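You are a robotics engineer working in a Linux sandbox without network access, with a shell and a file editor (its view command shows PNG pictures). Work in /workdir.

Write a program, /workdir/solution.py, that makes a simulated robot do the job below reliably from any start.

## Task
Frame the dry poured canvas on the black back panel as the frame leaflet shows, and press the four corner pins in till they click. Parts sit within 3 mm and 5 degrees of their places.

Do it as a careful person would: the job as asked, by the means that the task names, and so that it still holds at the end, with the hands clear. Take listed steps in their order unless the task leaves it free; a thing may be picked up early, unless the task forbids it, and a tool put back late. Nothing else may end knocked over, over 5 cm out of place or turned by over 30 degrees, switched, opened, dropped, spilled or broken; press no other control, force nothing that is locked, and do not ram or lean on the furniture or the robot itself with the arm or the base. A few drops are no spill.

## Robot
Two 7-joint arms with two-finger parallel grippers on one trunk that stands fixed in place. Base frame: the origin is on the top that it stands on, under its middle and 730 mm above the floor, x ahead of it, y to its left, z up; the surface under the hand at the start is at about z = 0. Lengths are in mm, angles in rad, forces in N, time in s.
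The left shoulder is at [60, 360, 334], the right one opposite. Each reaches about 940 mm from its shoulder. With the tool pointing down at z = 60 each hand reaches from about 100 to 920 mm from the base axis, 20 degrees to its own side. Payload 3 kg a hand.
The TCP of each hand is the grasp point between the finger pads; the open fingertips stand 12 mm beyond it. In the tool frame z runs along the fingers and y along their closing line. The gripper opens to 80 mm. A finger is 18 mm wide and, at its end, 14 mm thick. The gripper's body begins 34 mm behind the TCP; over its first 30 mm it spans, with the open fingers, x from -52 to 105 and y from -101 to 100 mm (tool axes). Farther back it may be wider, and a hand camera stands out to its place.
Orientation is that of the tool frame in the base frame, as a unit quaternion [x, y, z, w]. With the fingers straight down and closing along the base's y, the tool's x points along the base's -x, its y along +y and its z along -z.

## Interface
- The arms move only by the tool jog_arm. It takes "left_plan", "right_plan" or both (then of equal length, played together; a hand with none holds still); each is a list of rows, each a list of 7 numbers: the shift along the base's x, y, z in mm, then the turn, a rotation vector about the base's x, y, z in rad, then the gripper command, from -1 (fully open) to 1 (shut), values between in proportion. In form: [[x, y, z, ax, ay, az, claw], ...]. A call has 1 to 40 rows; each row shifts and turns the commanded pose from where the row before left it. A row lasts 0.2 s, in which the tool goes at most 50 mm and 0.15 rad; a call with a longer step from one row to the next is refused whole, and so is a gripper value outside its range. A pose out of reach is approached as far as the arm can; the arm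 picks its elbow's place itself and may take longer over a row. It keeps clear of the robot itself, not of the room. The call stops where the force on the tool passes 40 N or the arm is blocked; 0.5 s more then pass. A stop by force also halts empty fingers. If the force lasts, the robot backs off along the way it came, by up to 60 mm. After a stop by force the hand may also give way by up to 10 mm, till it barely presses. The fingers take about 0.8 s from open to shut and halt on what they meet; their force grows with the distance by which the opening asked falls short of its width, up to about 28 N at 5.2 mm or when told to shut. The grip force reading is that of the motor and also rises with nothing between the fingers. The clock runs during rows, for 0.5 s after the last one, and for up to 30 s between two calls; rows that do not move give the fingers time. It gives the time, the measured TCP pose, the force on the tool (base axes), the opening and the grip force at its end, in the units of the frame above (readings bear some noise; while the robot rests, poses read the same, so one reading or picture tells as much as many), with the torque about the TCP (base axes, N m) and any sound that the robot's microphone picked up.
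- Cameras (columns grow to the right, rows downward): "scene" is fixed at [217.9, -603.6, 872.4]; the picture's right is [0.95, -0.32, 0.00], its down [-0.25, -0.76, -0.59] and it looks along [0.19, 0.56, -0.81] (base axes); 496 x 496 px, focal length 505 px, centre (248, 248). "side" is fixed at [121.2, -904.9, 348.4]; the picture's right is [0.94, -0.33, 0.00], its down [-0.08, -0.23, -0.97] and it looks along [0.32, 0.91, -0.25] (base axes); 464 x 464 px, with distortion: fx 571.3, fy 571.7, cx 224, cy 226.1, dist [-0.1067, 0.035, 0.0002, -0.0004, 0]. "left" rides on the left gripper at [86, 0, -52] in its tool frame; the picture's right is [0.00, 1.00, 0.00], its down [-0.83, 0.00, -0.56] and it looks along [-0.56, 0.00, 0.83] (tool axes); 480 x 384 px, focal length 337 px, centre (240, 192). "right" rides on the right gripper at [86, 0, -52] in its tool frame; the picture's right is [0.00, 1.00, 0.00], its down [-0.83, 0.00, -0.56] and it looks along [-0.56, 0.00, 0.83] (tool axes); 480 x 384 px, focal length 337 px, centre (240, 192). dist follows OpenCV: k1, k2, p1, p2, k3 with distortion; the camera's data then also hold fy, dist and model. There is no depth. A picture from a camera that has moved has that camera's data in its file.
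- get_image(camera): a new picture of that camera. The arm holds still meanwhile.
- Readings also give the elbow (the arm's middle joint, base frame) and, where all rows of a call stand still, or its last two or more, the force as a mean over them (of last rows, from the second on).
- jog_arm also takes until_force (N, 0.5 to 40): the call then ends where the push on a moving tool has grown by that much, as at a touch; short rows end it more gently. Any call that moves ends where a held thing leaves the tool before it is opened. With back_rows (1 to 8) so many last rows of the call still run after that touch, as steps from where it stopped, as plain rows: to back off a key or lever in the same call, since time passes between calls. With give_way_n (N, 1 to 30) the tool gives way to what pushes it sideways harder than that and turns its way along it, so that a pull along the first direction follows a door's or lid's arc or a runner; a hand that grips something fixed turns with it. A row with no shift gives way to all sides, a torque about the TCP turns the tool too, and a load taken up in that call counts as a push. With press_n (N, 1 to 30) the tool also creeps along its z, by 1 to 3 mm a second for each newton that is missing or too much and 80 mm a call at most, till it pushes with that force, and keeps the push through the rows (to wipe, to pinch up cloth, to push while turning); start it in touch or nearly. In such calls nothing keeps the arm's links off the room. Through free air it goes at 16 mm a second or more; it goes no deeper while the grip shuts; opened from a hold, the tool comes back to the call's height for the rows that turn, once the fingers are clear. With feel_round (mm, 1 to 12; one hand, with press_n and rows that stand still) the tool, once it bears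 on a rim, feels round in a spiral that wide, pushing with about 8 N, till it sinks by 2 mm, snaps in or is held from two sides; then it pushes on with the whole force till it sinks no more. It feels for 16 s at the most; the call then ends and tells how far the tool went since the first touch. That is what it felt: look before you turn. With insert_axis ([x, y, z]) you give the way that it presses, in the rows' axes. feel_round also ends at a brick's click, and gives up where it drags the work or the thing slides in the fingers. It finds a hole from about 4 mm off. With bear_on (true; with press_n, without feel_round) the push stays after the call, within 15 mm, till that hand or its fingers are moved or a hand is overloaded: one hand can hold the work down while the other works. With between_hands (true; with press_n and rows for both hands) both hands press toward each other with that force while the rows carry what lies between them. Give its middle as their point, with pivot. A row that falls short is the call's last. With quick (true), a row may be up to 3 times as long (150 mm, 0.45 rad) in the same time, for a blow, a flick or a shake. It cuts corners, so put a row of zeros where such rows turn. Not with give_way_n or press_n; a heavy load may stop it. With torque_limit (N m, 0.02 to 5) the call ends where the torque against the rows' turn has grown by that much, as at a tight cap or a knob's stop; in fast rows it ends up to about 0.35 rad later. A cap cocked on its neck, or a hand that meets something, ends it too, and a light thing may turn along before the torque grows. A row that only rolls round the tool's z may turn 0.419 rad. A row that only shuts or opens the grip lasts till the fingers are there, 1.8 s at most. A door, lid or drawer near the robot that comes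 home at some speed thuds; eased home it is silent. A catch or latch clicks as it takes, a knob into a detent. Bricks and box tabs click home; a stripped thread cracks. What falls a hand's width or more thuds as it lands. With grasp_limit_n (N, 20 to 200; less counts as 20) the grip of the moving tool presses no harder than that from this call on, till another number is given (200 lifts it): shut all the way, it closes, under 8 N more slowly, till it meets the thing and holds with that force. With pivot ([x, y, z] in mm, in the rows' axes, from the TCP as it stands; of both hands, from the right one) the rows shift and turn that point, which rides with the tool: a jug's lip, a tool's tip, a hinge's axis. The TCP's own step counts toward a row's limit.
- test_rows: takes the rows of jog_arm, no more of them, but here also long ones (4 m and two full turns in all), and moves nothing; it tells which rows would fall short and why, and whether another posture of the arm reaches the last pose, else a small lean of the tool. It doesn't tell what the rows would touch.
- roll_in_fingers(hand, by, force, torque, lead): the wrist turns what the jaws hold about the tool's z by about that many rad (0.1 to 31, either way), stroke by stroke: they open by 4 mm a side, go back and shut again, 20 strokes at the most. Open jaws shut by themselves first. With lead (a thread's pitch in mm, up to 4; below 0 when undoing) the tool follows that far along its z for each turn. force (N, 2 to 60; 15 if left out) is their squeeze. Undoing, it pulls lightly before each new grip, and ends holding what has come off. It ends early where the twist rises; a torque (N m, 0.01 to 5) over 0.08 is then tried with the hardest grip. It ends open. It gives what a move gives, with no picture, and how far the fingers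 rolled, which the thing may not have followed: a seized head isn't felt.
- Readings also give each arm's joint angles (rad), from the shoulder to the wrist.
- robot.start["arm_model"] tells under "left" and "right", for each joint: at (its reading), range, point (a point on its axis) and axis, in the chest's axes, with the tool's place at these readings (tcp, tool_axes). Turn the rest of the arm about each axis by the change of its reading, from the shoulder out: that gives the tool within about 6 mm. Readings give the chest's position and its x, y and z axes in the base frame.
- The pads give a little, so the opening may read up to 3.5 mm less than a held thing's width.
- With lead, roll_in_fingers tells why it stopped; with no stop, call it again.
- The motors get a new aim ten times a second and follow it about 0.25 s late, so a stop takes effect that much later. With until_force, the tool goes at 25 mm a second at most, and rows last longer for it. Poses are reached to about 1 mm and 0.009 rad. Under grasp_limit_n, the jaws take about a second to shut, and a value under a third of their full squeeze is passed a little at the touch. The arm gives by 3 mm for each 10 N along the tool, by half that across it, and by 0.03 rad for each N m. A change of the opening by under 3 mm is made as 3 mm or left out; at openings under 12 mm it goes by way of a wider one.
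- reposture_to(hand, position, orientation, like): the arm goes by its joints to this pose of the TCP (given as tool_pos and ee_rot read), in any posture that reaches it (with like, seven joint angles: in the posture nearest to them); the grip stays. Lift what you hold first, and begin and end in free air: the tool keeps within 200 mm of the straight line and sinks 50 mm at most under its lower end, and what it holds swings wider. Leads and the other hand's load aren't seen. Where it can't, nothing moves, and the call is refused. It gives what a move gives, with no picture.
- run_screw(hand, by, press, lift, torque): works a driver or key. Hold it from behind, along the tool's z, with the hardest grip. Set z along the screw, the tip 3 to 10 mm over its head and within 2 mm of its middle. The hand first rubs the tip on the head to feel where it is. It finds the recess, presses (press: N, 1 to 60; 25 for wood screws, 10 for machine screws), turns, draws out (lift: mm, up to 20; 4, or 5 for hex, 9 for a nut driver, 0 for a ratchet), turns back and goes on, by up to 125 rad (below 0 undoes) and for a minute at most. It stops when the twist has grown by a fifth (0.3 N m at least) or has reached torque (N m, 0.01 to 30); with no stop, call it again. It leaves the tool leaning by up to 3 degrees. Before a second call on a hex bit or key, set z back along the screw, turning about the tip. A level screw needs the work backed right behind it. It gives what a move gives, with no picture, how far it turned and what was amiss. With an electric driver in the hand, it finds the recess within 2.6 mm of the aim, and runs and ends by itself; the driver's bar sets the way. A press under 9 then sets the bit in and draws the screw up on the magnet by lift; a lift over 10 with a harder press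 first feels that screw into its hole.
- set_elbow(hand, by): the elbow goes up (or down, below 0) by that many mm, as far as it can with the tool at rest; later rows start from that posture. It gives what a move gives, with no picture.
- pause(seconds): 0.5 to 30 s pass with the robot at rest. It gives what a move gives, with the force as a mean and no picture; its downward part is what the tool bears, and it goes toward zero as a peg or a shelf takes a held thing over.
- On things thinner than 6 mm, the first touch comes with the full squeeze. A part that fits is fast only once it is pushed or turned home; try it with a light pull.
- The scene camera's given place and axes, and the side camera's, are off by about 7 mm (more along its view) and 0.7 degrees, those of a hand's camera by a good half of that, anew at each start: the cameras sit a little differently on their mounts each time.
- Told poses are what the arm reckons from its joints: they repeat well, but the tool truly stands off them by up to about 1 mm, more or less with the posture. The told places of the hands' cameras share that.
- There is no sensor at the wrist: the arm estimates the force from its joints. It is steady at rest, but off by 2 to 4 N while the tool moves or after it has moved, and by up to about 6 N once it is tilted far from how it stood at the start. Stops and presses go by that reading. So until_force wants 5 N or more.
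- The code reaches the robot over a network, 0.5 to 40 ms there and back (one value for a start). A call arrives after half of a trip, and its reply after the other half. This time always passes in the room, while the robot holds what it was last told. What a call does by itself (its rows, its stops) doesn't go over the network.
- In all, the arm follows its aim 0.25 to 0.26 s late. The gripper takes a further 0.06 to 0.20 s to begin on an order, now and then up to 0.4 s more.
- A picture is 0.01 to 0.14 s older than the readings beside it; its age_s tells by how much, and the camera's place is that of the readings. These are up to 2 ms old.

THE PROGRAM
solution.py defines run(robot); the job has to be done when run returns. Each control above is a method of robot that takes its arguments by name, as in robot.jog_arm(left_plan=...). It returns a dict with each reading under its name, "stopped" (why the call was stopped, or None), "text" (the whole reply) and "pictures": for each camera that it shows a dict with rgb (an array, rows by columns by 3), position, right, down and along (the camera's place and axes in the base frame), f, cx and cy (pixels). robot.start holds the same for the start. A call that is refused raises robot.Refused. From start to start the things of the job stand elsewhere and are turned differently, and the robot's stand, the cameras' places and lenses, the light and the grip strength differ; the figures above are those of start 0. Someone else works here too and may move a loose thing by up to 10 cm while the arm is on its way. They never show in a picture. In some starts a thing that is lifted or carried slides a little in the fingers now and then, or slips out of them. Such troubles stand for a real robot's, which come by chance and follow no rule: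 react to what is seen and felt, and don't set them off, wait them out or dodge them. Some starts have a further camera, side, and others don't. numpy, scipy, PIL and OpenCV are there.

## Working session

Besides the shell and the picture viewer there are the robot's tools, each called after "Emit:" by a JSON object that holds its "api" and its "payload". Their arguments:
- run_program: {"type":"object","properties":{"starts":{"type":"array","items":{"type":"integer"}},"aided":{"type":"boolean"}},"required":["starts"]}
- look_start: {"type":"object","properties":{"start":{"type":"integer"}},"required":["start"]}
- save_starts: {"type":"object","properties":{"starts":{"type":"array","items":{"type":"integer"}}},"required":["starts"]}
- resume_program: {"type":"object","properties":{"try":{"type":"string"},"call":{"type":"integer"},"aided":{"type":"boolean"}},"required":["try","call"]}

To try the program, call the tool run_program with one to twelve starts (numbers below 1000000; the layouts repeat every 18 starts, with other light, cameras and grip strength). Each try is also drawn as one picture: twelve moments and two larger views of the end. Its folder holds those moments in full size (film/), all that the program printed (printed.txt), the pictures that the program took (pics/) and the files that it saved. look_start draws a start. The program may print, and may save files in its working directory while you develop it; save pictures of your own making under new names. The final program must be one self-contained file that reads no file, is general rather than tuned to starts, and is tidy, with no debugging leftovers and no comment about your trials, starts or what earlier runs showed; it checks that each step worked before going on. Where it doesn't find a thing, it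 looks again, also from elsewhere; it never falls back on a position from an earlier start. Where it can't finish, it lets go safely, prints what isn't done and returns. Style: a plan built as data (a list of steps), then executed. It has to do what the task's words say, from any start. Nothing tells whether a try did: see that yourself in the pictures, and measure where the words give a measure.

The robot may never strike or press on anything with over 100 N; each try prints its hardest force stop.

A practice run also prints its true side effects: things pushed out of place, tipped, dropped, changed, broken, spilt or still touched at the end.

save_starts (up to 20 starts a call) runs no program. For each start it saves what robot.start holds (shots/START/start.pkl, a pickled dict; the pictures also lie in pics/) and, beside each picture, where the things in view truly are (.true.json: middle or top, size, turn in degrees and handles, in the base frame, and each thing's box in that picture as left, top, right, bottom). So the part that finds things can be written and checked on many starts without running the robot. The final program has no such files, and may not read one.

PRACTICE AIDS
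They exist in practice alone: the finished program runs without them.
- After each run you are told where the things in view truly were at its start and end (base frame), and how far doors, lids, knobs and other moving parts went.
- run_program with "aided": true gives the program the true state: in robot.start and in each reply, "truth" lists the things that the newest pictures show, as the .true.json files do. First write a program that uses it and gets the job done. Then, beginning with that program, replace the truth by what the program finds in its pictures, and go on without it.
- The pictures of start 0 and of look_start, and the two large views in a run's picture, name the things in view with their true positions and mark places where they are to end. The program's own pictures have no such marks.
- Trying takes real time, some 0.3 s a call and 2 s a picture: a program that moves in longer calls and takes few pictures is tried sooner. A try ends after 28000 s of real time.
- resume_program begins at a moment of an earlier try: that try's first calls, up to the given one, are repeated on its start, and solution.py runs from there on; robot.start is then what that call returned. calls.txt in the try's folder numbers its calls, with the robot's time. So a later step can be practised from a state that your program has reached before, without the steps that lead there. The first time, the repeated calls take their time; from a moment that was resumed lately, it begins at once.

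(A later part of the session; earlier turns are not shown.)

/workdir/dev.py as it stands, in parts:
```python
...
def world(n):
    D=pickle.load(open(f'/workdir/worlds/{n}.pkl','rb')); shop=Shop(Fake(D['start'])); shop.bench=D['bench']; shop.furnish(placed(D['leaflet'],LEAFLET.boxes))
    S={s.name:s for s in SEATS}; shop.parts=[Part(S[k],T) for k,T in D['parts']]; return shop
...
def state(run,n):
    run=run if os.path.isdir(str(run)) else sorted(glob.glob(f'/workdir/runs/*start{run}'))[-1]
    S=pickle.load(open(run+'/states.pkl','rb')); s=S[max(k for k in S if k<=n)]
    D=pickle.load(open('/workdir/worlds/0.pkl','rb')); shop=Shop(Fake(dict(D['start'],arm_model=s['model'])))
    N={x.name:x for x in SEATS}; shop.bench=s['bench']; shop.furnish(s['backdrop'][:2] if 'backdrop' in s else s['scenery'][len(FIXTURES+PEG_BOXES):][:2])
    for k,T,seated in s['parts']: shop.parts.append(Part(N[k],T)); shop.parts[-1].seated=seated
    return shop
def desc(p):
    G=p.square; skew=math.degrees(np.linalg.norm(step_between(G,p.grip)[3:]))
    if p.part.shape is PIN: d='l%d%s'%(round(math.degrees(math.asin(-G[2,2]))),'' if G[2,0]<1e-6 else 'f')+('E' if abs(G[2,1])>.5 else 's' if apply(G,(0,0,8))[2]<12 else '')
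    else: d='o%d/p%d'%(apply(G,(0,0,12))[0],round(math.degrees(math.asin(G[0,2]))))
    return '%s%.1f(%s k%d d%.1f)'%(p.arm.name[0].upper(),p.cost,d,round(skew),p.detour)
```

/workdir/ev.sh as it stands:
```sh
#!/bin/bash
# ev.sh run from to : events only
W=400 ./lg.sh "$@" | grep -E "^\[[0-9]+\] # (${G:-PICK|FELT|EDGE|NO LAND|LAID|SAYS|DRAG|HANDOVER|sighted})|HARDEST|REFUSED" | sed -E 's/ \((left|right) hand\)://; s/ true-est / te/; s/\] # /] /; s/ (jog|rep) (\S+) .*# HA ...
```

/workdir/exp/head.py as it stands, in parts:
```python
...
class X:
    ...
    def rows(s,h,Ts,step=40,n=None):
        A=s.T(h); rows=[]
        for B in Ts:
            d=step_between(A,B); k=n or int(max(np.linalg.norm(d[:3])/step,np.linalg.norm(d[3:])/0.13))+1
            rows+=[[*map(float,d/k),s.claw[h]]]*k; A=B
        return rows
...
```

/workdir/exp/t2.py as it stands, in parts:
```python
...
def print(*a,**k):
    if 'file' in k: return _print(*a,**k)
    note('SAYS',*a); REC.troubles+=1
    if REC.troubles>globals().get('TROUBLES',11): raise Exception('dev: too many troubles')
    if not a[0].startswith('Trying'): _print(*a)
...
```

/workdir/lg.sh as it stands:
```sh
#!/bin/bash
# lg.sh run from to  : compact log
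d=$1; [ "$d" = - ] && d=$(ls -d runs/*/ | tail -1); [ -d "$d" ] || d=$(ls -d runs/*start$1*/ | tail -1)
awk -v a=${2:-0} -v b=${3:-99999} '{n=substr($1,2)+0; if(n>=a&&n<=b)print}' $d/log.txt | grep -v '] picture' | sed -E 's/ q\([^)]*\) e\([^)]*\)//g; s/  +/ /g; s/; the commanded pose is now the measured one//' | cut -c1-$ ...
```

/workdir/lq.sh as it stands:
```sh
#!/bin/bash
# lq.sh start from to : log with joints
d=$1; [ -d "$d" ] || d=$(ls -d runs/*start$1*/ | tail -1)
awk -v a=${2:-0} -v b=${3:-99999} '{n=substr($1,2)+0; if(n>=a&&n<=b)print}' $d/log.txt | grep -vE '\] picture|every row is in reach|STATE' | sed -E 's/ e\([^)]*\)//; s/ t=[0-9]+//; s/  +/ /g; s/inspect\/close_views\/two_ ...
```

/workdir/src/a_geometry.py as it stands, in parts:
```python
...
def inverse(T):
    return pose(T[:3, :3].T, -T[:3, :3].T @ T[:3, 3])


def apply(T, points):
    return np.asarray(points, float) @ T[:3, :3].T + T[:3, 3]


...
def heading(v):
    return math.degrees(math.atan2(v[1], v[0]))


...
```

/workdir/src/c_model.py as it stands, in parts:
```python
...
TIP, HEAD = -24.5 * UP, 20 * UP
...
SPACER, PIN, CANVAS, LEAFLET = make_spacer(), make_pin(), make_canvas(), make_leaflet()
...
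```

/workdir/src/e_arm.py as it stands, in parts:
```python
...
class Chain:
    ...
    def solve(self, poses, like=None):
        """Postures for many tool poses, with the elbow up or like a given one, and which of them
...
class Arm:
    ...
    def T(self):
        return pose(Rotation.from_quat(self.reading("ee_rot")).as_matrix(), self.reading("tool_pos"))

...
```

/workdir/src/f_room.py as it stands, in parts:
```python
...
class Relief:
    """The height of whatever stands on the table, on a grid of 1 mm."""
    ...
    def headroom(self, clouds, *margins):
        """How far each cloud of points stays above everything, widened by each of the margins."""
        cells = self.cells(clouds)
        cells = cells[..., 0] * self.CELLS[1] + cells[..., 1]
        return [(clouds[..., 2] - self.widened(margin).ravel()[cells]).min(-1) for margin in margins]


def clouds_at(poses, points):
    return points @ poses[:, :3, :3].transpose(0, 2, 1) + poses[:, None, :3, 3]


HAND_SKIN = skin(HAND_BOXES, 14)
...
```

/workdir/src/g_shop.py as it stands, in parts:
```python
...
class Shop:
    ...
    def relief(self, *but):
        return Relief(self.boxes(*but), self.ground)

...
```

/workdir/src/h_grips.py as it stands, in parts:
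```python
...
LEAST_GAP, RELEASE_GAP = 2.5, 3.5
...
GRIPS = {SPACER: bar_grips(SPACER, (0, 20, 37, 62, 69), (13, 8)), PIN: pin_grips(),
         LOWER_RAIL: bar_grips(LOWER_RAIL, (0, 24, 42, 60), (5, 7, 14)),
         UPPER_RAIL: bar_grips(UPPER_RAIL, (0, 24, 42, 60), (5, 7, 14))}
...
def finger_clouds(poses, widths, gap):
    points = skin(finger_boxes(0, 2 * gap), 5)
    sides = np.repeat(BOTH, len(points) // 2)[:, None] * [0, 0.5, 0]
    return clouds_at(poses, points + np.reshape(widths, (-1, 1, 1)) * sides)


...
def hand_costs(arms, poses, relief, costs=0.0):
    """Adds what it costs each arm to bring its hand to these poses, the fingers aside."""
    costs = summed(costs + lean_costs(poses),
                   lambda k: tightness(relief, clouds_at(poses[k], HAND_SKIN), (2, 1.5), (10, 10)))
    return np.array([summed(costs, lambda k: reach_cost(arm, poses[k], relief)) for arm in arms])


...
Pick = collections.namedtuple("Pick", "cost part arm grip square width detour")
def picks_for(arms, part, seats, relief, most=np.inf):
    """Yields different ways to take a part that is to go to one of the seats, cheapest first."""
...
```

```bash
cd /workdir && cat /tmp/top.py; cat > /tmp/p1.py <<'E'
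exec(open('/workdir/dev.py').read())
shop=state('runs/036_start183',830)
B=inverse(shop.bench)
for p in shop.parts:
    if p.shape is PIN: print(apply(B,p.place),'head',apply(B@p.T,HEAD),p.seated)
print('leaflet',apply(B,shop.backdrop[0][0][:3,3]),shop.backdrop[0][1], heading(shop.backdrop[0][0][:3,1]))
w=world(3); print('world leaflet',apply(inverse(w.bench),w.backdrop[0][0][:3,3]),heading(w.backdrop[0][0][:3,1]))
for p in w.parts:
    if p.shape is PIN: print(apply(B,p.place),'head',apply(B@p.T,HEAD),p.seated)
pin=[p for p in shop.parts if p.shape is PIN and not p.seated][0]
for nm,rel in (('framed',shop.relief(pin)),('bare',Relief([b for p in shop.parts if p.shape in(SPACER,CANVAS) for b in p.boxes],shop.ground))):
    print(nm,[desc(p) for p in itertools.islice(picks_for(shop.arms,pin,[],rel),5)])
    g=GRIPS[PIN]; P=pin.T@g.poses
    near=rel.headroom(finger_clouds(P,g.widths,LEAST_GAP),1)[0]; hand=rel.headroom(clouds_at(P,HAND_SKIN),2)[0]
    ok=(near>0.7)&(P[:,2,2]<-0.25)
    for k in np.flatnonzero(ok)[np.argsort(-hand[ok])][:8]:
        pk=Pick(0,pin,shop.right,g.poses[k],g.square[g.rows[k]],0,0)
        print('   ',desc(pk),'hand %.1f'%hand[k],'z',P[k][:3,2].round(2),'x',P[k][:3,0].round(2),[a.chain.solve(P[k][None])[1][0] for a in shop.arms],hand_costs(shop.arms,P[k][None],rel).ravel())
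E
python3 /tmp/p1.py; G='inspect pin|sighted' W=170 ./ev.sh 183 0 500
```

```text
exec(open('/workdir/dev.py').read())
def top(shop,lab):
    r=shop.relief(); h=r.heights
    g=(np.clip(h,0,130)/130)**0.6*200+30
    im=np.dstack([g]*3).astype(np.uint8)
    for p in shop.parts:
        m=Relief(p.boxes).heights>0
        im[m]={'pin':(255,220,0),'spacer':(255,255,255),'canvas':(200,60,200),'lower rail':(150,70,20),'upper rail':(200,110,40)}[p.shape.name]
    im=np.ascontiguousarray(im[60:720,200:1250])   # x -40..620, y -550..500
    for a in shop.arms:
        c=a.chain.shoulder[:2]-Relief.CORNER-(60,200); cv2.circle(im,(int(c[1]),int(c[0])),105,(255,0,0),1)
    im=np.ascontiguousarray(im[::-1,::-1]); cv2.putText(im,lab,(10,40),0,1.3,(0,255,255),2)
    return cv2.resize(im,None,fx=0.62,fy=0.62,interpolation=cv2.INTER_AREA)
sheet([top(world(int(n)),'L'+n) for n in sys.argv[1:]],'/workdir/v/a.png',3)
[-90.   90.   39.6] head [-90.   90.   59.6] True
[90.  90.  39.9] head [90.  90.  59.9] True
[ 182.6 -118.     6.3] head [185.  -98.3   9.1] False
[ 90.  -90.   39.9] head [ 90.  -90.   59.9] True
leaflet [269.5  77.9 134.3] [151.  210.    2.8] 89.0700989416446
world leaflet [269.4  78.8 134.3] 90.0
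[  20.4 -133.7   17.9] head [  37.5 -123.5   19.9] False
[  46.7 -181.2   18.1] head [  26.8 -180.    19.8] False
[ 183.6 -118.8    5.8] head [186.  -99.1   8.4] False
[-140.6  -99.7   17.8] head [-157.2  -94.     8.2] False
framed []
    R0.0(l0E k0 d0.0) hand -3.1 z [ 0.4  0.1 -0.9] x [ 0.9 -0.2  0.4] [np.True_, np.True_] [inf inf]
    R0.0(l0E k0 d0.0) hand -9.3 z [ 0.4  0.1 -0.9] x [ 0.9 -0.2  0.4] [np.True_, np.True_] [inf inf]
    R0.0(l0E k10 d0.0) hand -10.5 z [ 0.2  0.1 -1. ] x [-0.9  0.3 -0.2] [np.True_, np.True_] [inf inf]
    R0.0(l0E k0 d0.0) hand -11.4 z [ 0.2  0.1 -1. ] x [-1.   0.1 -0.2] [np.True_, np.True_] [inf inf]
    R0.0(l0E k10 d0.0) hand -18.5 z [ 0.4  0.  -0.9] x [ 0.9 -0.3  0.4] [np.True_, np.True_] [inf inf]
    R0.0(l0E k0 d0.0) hand -22.1 z [ 0.6  0.  -0.8] x [ 0.8 -0.2  0.6] [np.False_, np.True_] [inf inf]
    R0.0(l0E k0 d0.0) hand -23.1 z [ 0.   0.1 -1. ] x [-1.   0.1 -0. ] [np.True_, np.True_] [inf inf]
    R0.0(l0E k0 d0.0) hand -30.9 z [ 0.4  0.1 -0.9] x [-0.9  0.2 -0.4] [np.True_, np.True_] [inf inf]
bare ['L6.4(l0E k0 d4.0)', 'L7.9(l0E k0 d4.0)', 'L8.0(l0E k0 d4.0)', 'R8.3(l0E k0 d4.0)', 'R8.6(l0E k0 d4.0)']
    R0.0(l0E k0 d0.0) hand 9.2 z [ 0.6  0.  -0.8] x [ 0.8 -0.2  0.6] [np.False_, np.True_] [inf 0.5]
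    R0.0(l0E k0 d0.0) hand 6.3 z [ 0.6  0.  -0.8] x [ 0.8 -0.2  0.6] [np.False_, np.True_] [inf 1.8]
    R0.0(l0E k0 d0.0) hand 3.2 z [ 0.4  0.1 -0.9] x [ 0.9 -0.2  0.4] [np.True_, np.True_] [2.1 2.2]
    R0.0(l0E k0 d0.0) hand 1.9 z [ 0.2  0.1 -1. ] x [-1.   0.1 -0.2] [np.True_, np.True_] [2.8 2.3]
    R0.0(l0E k10 d0.0) hand 1.5 z [ 0.2  0.1 -1. ] x [-0.9  0.3 -0.2] [np.True_, np.True_] [3.  2.3]
    R0.0(l0E k10 d0.0) hand 0.2 z [ 0.4  0.  -0.9] x [ 0.9 -0.3  0.4] [np.True_, np.True_] [inf inf]
    R0.0(l0E k0 d0.0) hand -2.2 z [ 0.6  0.  -0.8] x [ 0.8 -0.2  0.6] [np.False_, np.True_] [inf inf]
    R0.0(l0E k0 d0.0) hand -3.1 z [ 0.4  0.1 -0.9] x [ 0.9 -0.2  0.4] [np.True_, np.True_] [inf inf]
[64] sighted canvas 0.83 [ 60.6 -280.6 50.5] up 1.00
[64] sighted upper rail 0.92 [138.8 28.8 27.9] up 1.00
[64] sighted upper rail 0.91 [-68.2 354.9 29.2] up 1.00
[64] sighted lower rail 0.89 [ -0.6 281. 29.2] up 1.00
[64] sighted lower rail 0.88 [ -0.5 165.1 29. ] up 1.00
[64] sighted spacer 0.90 [-134.7 -209.7 24.2] up 1.00
[64] sighted spacer 0.85 [ -59.6 -279.8 24.1] up 1.00
[64] sighted pin 0.85 [ 20.3 -133.3 17.6] up 0.09
[64] sighted pin 0.81 [ 46.6 -181. 18.2] up 0.16
[64] sighted pin 0.72 [-141.6 -99.2 17.5] up -0.46
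[64] sighted pin 0.71 [ 182.5 -118.5 6.4] up 0.17
[358] sighted upper rail 0.93 [-69. 354.9 28.7] up 1.00
[470] inspect pin 0.57 [ 0.9 -0.3 0.2 -0.3 2.6 0. ] te[ 0.3 0.1 -0.4] tilt 83 at [ 46.3 -180.6 17.4] misfit 120.6
[470] sighted pin 0.65 [ 168.7 -122.9 15.5] up 0.45
[488] sighted pin 0.67 [ 45.9 -180.5 17.8] up 0.13
[497] inspect pin 0.63 [ 0.6 0.5 -0.5 0.7 1. -0.1] te[ 0.3 0.5 -0.1] tilt 83 at [ 46.3 -181. 17.1] misfit 120.9
```

```bash
cd /workdir && W=200 ./lq.sh 190 686 704; W=250 ./lq.sh 190 860 880; rm -f v/a.png; python3 /tmp/top.py 10 12 3
```

```text
[686] jog insp/pass_to L1 p(250.3 -244.5 137.1) F(1.6 -1.8 1.3) w79.7 q(1.2 0.5 0.1 1.9 0.3 0.8 -1.8) 
[689] rep insp/pass_to/swing L0 p(220.0 -283.2 98.6) F(0.5 -0.3 0.0) w79.7 q(1.2 0.9 -0.0 1.3 0.5 1.4 0.7) 
[690] jog insp/pass_to L1 p(220.6 -283.8 99.3) F(0.2 -1.9 0.1) w79.7 q(1.2 0.9 -0.0 1.3 0.5 1.4 0.7) 
[691] # inspect pin 0.71 [-0.3 0.9 -1.1 -1.6 6. 0.4] te[-1. 0.3 -0.1] tilt 79 at [-120.9 -374.5 16.1] misfit 307.2
[692] # PICK pin [-120.9 -374.5 16.1] L10.7(l45 k20 d4.0)
[693] jog take/set_gap L3 p(220.6 -284.0 99.5) F(0.6 -1.6 0.2) w32.9 q(1.2 0.9 -0.0 1.3 0.5 1.4 0.7) 
[694] rep take/pass_to/swing L0 p(303.7 -267.3 76.9) F(0.4 0.9 -0.6) w32.9 q(1.0 0.7 0.2 1.8 -0.1 0.6 -1.1) 
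[695] rep take/pass_to/swing L0 p(215.3 -257.5 143.8) F(0.3 -1.2 1.6) w32.9 q(0.8 0.5 0.4 2.2 -0.6 -0.1 -2.9) 
[696] jog take/pass_to L1 p(215.7 -257.6 143.5) F(0.4 -1.2 1.5) w32.9 q(0.8 0.5 0.4 2.2 -0.6 -0.1 -2.9) 
[697] rep take/pass_to/swing L0 p(175.1 -257.5 63.4) F(2.6 -0.5 3.1) w32.9 q(1.2 0.7 0.1 2.2 -0.5 -0.3 -2.8) 
[698] jog take/pass_to L1 p(176.3 -257.7 63.5) F(2.7 -0.5 2.7) w32.9 q(1.2 0.7 0.1 2.2 -0.5 -0.3 -2.8) 
[699] # last_look pin 0.75 [-0. 1. 0.4 -1.4 0. -0. ] te[ 0.1 0.3 -0.2] tilt 79
[700] jog take L3 p(175.1 -257.1 54.8) F(0.9 0.7 1.8) w32.9 q(1.2 0.7 0.0 2.2 -0.5 -0.3 -2.8) 
[701] jog take/touch {'until_force': 8} L6 p(174.8 -256.9 37.5) F(0.6 0.1 0.9) w32.9 q(1.3 0.7 0.0 2.1 -0.5 -0.4 -2.8) 
[702] jog take/set_gap L3 p(174.8 -256.9 37.5) F(0.8 -0.2 1.1) w0.0 q(1.3 0.7 0.0 2.1 -0.5 -0.4 -2.8) 
[702] # SAYS Trying again: the fingers missed a pin.
[703] jog recover/set_gap L3 p(174.8 -256.9 37.4) F(0.7 -0.2 1.1) w8.1 q(1.3 0.7 0.0 2.1 -0.5 -0.4 -2.8) 
[704] jog recover L5 p(174.9 -256.7 70.0) F(1.1 0.0 1.2) w8.1 q(1.2 0.7 0.0 2.2 -0.5 -0.3 -2.8) 
[860] jog take/pass_to L1 p(224.5 -266.2 113.3) F(-0.2 -0.6 2.3) w33.5 q(0.8 0.6 0.4 2.1 -0.6 -0.1 -3.1) 
[860] reposture_to take/pass_to/swing REFUSED it found no way there; nothing moved [ 174. -266. 63.] [ 1.1 0.7 0.2 2.2 -0.4 -0.2 -3.1]
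[861] test take/pass_to/swing/verdict left hand would fall short: row 4 (row 4: the arm would meet the robot's body; short by 12.0 mm and 0.0 rad; no clear posture reaches the last pose from here; it does with the tool turned by [-0.262, 0.0, 0.0] ra
[861] # SAYS Trying again: the left arm finds no way.
[862] jog recover/set_gap L3 p(224.3 -266.0 113.2) F(-0.3 -0.9 1.8) w40.6 q(0.8 0.6 0.4 2.1 -0.6 -0.1 -3.0) 
[863] jog recover L3 p(224.5 -265.9 133.5) F(-1.1 -0.9 -0.3) w40.6 q(0.8 0.6 0.4 2.2 -0.6 -0.0 -3.1) 
[864] test insp/within_reach/reaches/verdict left hand would fall short: row 2 (row 2: joint 2, 7 at its end (1 is at the shoulder); short by 4.0 mm and 0.087 rad; another posture of the arm reaches the last pose)
[865] rep insp/pass_to/swing L0 p(264.2 -240.4 100.6) F(-0.8 0.3 1.6) w40.6 q(1.0 0.5 0.2 2.1 0.3 0.3 -1.0) 
[866] rep insp/pass_to/swing L0 p(210.4 -256.4 121.3) F(0.6 -1.6 -0.1) w40.6 q(1.3 0.5 -0.0 2.0 1.0 0.7 1.1) 
[867] jog insp/pass_to L1 p(210.8 -255.0 121.0) F(0.8 -1.3 0.2) w79.7 q(1.3 0.5 -0.0 2.0 1.0 0.7 1.1) 
[868] jog insp/pass_to L1 p(211.2 -255.5 95.9) F(0.2 -0.3 1.2) w79.7 q(1.2 0.6 0.0 2.0 1.0 0.6 1.1) 
[870] test insp/within_reach/reaches/verdict left hand would fall short: row 2, 3, 4, 5 (row 2: the arm would meet the other arm; short by 2.0 mm and 0.279 rad; another posture of the arm reaches the last pose)
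[870] reposture_to insp/pass_to/swing REFUSED it found no way there; nothing moved [ 210. -271. 100.] [ 1.3 0.6 0. 1.8 0.4 0.7 -1.8]
[872] jog insp/pass_to/swing L40 p(210.6 -270.7 99.1) F(0.5 -1.1 2.2) w79.7 q(1.0 0.6 0.3 1.8 0.1 0.7 -1.6) 
[873] jog insp/pass_to L1 p(210.7 -270.7 99.2) F(0.5 -1.0 2.3) w79.7 q(1.0 0.6 0.3 1.8 0.1 0.7 -1.6) 
[874] # inspect pin 0.81 [-0.1 0.6 -1.4 0. 0.6 -0. ] te[-0.7 0.2 0.2] tilt 65 at [-123.2 -387.5 11.8] misfit 319.2
[874] # DRAG sweep [-123.2 -387.5 11.8]
[874] # DRAG swept False [-123.2 -387.5 11.8]
[874] # DRAG pin [-123.2 -387.5 11.8] []
[874] # SAYS Trying again: there is no way to take a pin.
[875] jog recover/set_gap L3 p(210.7 -270.7 99.1) F(0.4 -1.1 2.2) w79.7 q(1.0 0.6 0.3 1.8 0.1 0.7 -1.6) 
[876] jog recover L3 p(210.3 -270.9 105.9) F(-1.5 -0.7 1.5) w79.7 q(1.0 0.6 0.3 1.8 0.1 0.7 -1.6) stopped in row 3: the arm was blocked (arm near the other arm)
[876] # SAYS Trying again: the left arm stopped short (stopped in row 3: the arm was blocked (arm near the other arm)
[877] jog recover/set_gap L3 p(210.4 -270.8 105.9) F(-1.6 -0.6 1.5) w79.7 q(1.0 0.6 0.3 1.8 0.1 0.7 -1.6) 
[878] jog recover L3 p(210.3 -270.8 105.7) F(-1.1 -0.8 0.6) w79.7 q(1.0 0.6 0.3 1.8 0.1 0.7 -1.6) stopped in row 2: the arm was blocked (arm near the other arm)
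[878] # SAYS Trying again: the left arm stopped short (stopped in row 2: the arm was blocked (arm near the other arm)
[878] # END cpu 335 real 1189
```

View /workdir/v/a.png

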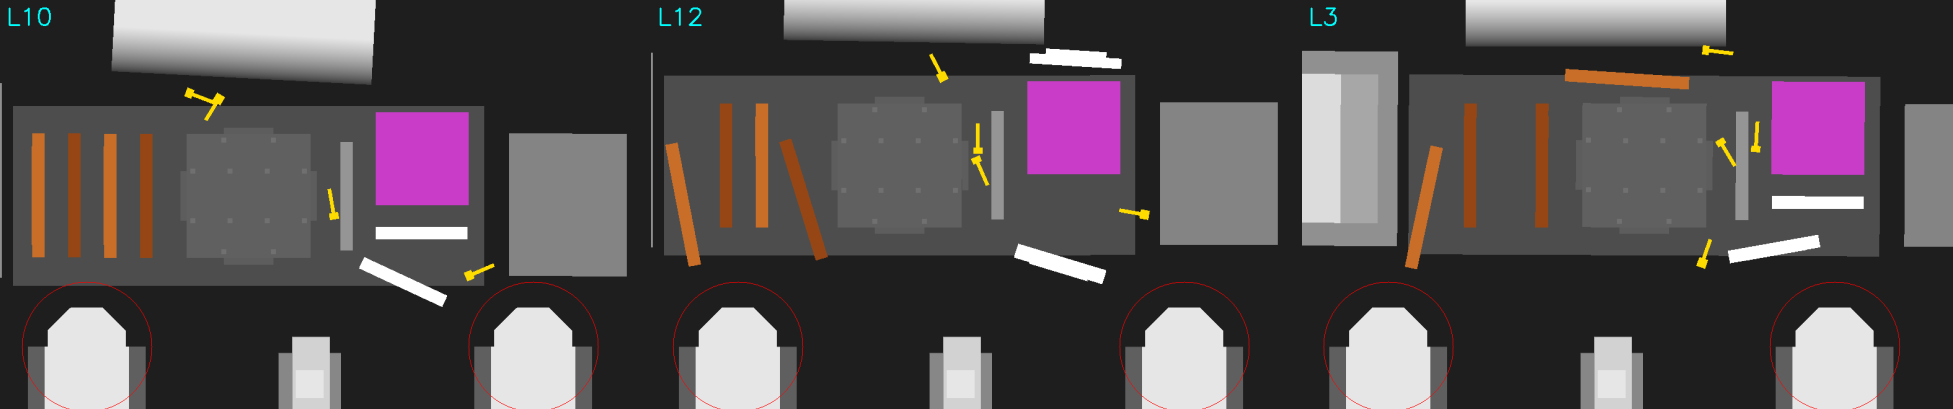

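```bash
cd /workdir && wc -l src/*.py && cat src/k_job.py
```

```text
   116 src/a_geometry.py
   348 src/b_vision.py
   138 src/c_model.py
   187 src/d_find.py
   229 src/e_arm.py
   148 src/f_room.py
   143 src/g_shop.py
   203 src/h_grips.py
   537 src/i_skills.py
   179 src/k_job.py
  2228 total


# ---------------------------------------------------------------------------------------------
# The job.
# ---------------------------------------------------------------------------------------------

SPARE_TRIES = 16


def picks_of(shop, part, to_seat):
    return picks_for(shop.arms, part, shop.free_seats(part.shape) if to_seat else [], shop.relief(part))


def first_within_reach(shop, picks):
    return next((pick for pick in itertools.islice(picks, 40) if shop.within_reach(pick.arm, pick.part.T @ pick.grip)), None)


def move(shop, part, to_seat):
    """Takes a part to a free seat if that is wanted and can be done, or else to a better place."""
    pick = first_within_reach(shop, picks_of(shop, part, to_seat))
    if pick is None:
        return part.shape is PIN and sweep(shop, part) or drag(shop, part)
    take(shop, pick)
    if to_seat and pick.detour < BY_THE_TABLE and seat(shop, pick.arm):
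        return
    handed = pick.detour >= BY_THE_OTHER_HAND and hand_over(shop, pick.arm)
    lay_down(shop, shop.other(pick.arm) if handed else pick.arm)


def sits(shop, part):
    """Whether a part lies flat in a seat. A bar that is down so far can only be on its pegs."""
    ends = [(s * part.shape.size[0] / 2, 0, 0) for s in BOTH]
    off = apply(part.T, ends) - apply(nearest_seat(shop, part), ends)
    if part.shape is CANVAS:
        return misfit(shop, part) < 4.5 and np.linalg.norm(off.mean(0)[:2]) < 2.3
    return part.shape is not PIN and misfit(shop, part) < 7 and abs(off[:, 2]).max() < 3


def on_panel(shop, part):
    return inside(apply(part.T, part.shape.skin), [box((-100, 100), (-100, 100), (PANEL_TOP, 200), shop.bench)]).any()


def in_hole(shop, pin):
    return pin.T[2, 2] > 0.97 and any(math.dist(S[:2, 3], pin.place[:2]) < 4 for S in shop.free_seats(PIN))


def next_part(shop, shape):
    """The part to deal with next, and the arm for it. What lies on the panel comes first."""
    loose = [part for part in shop.parts if not part.seated]
    for part in loose:
        if part.shape is shape and (misfit(shop, part) < 12 or shape is PIN and in_hole(shop, part)):
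            return part, shop.arm_at_work()
    parts = [part for part in loose if on_panel(shop, part)] or [part for part in loose if part.shape is shape]
    picks = [pick for part in parts if part.shape in GRIPS
             for pick in itertools.islice(picks_of(shop, part, part.shape is shape), 1)]
    if picks:
        pick = min(picks, key=lambda pick: pick.cost)
        return pick.part, pick.arm
    return parts[0], shop.nearer_arm(parts[0].place)


def advance(shop, shape):
    """Looks at one part, and does what brings the parts of this shape nearer to their seats."""
    if shop.missing([shape]):
        search(shop, shape)
    part, arm = next_part(shop, shape)
    if part.shape is PIN is shape and in_hole(shop, part):
        return press_pin(shop, part)
    inspect(shop, arm, part)
    if part.shape is shape and sits(shop, part):
        part.T, part.seated = shift(*part.place[:2], nearest_seat(shop, part)[2, 3]) @ turn("z", heading(part.T[:3, 0])), True
    elif part.shape is CANVAS:
        lay_canvas(shop, part)
    else:
        move(shop, part, part.shape is shape)


def recover(shop):
    """Brings the hands, empty, up out of whatever went wrong."""
    shop.arm_at_work().shunned.append(shop.arm_at_work().goal)
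    for arm in shop.arms:
        if arm.load and arm.opening < 1.5:
            arm.load.T = arm.T @ arm.hold
            shop.forget(arm.load)
            arm.load = None
        if arm.load:
            arm.move(shift(z=20) @ arm.aim, speed=6, exact=False)
            lay_down(shop, arm)
        elif arm.T[2, 3] < 120:
            arm.set_gap(min(max(arm.gap, arm.opening + 2 * RELEASE_GAP), FULL_OPENING))
            arm.move(hover_over(shop, arm.aim, 20), speed=8)


def persist(shop, action, done, tries):
    """Repeats an action till something is done, and recovers from each trouble on the way."""
    troubled = any(arm.load for arm in shop.arms)
    for _ in range(tries):
        try:
            if troubled:
                recover(shop)
            troubled = False
            if done():
                return
            action()
        except Trouble as trouble:
            print(f"Trying again: {trouble}.")
            troubled = True
    if troubled or not done():
        raise Stuck("it was tried too often")


def assemble(shop, shape):
    persist(shop, lambda: advance(shop, shape), lambda: not shop.free_seats(shape), 4 * len(SEATS[shape]) + SPARE_TRIES)


def free_pins(shop):
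    """Moves those pins into the open that the frame would box in, or that no hand can reach."""
    free = []

    def waiting():
        return [part for part in shop.parts if part.shape is PIN and part not in free]

    def free_one():
        if shop.missing([PIN]):
            search(shop, PIN)
        pin, bars = waiting()[0], [part for part in shop.parts if part.shape is not PIN]
        framed = Relief(shop.frame_before(PIN), shop.relief(pin, *bars))
        later = first_within_reach(shop, picks_for(shop.arms, pin, shop.free_seats(PIN), framed, AWKWARD))
        now = first_within_reach(shop, picks_for(shop.arms, pin, [], shop.relief(pin), later.cost - 1 if later else AWKWARD))
        if later and not now:
            return free.append(pin)
        inspect(shop, now.arm if now else shop.nearer_arm(pin.place), pin)
        if now or not sweep(shop, pin):
            move(shop, pin, False)

    with contextlib.suppress(Stuck):
        persist(shop, free_one, lambda: not waiting() and not shop.missing([PIN]), 8 + SPARE_TRIES)


def clear_hands(shop):
    persist(shop, lambda: [shop.park(arm) for arm in shop.arms], lambda: all(arm.parked for arm in shop.arms), 4)


def give_up(shop):
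    """Sets down whatever the hands hold, and takes them clear."""
    with contextlib.suppress(Trouble):
        recover(shop)
    for arm in shop.arms:
        with contextlib.suppress(Trouble):
            if arm.load:
                arm.touch(shift(z=FINGERTIP - arm.aim[2, 3]) @ arm.aim, 6, 5)
                let_go(shop, arm)
            shop.park(arm)


Step = collections.namedtuple("Step", "words action arguments")

PLAN = [
    Step("find the back panel and the parts", survey, ()),
    Step("set the two spacers on their pegs", assemble, (SPACER,)),
    Step("lay the canvas on the spacers", assemble, (CANVAS,)),
    Step("move pins out of the frame's way", free_pins, ()),
    Step("set the two lower rails on their pegs", assemble, (LOWER_RAIL,)),
    Step("set the two upper rails across them", assemble, (UPPER_RAIL,)),
    Step("press the four corner pins in", assemble, (PIN,)),
    Step("take the hands clear", clear_hands, ()),
]


def run(robot):
    shop = Shop(robot)
    for number, step in enumerate(PLAN):
        try:
            step.action(shop, *step.arguments)
        except (Trouble, Stuck) as trouble:
            give_up(shop)
            print(f"Giving up: {trouble}. Not done: {'; '.join(step.words for step in PLAN[number:])}.")
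            return
    print("The canvas is framed.")
```

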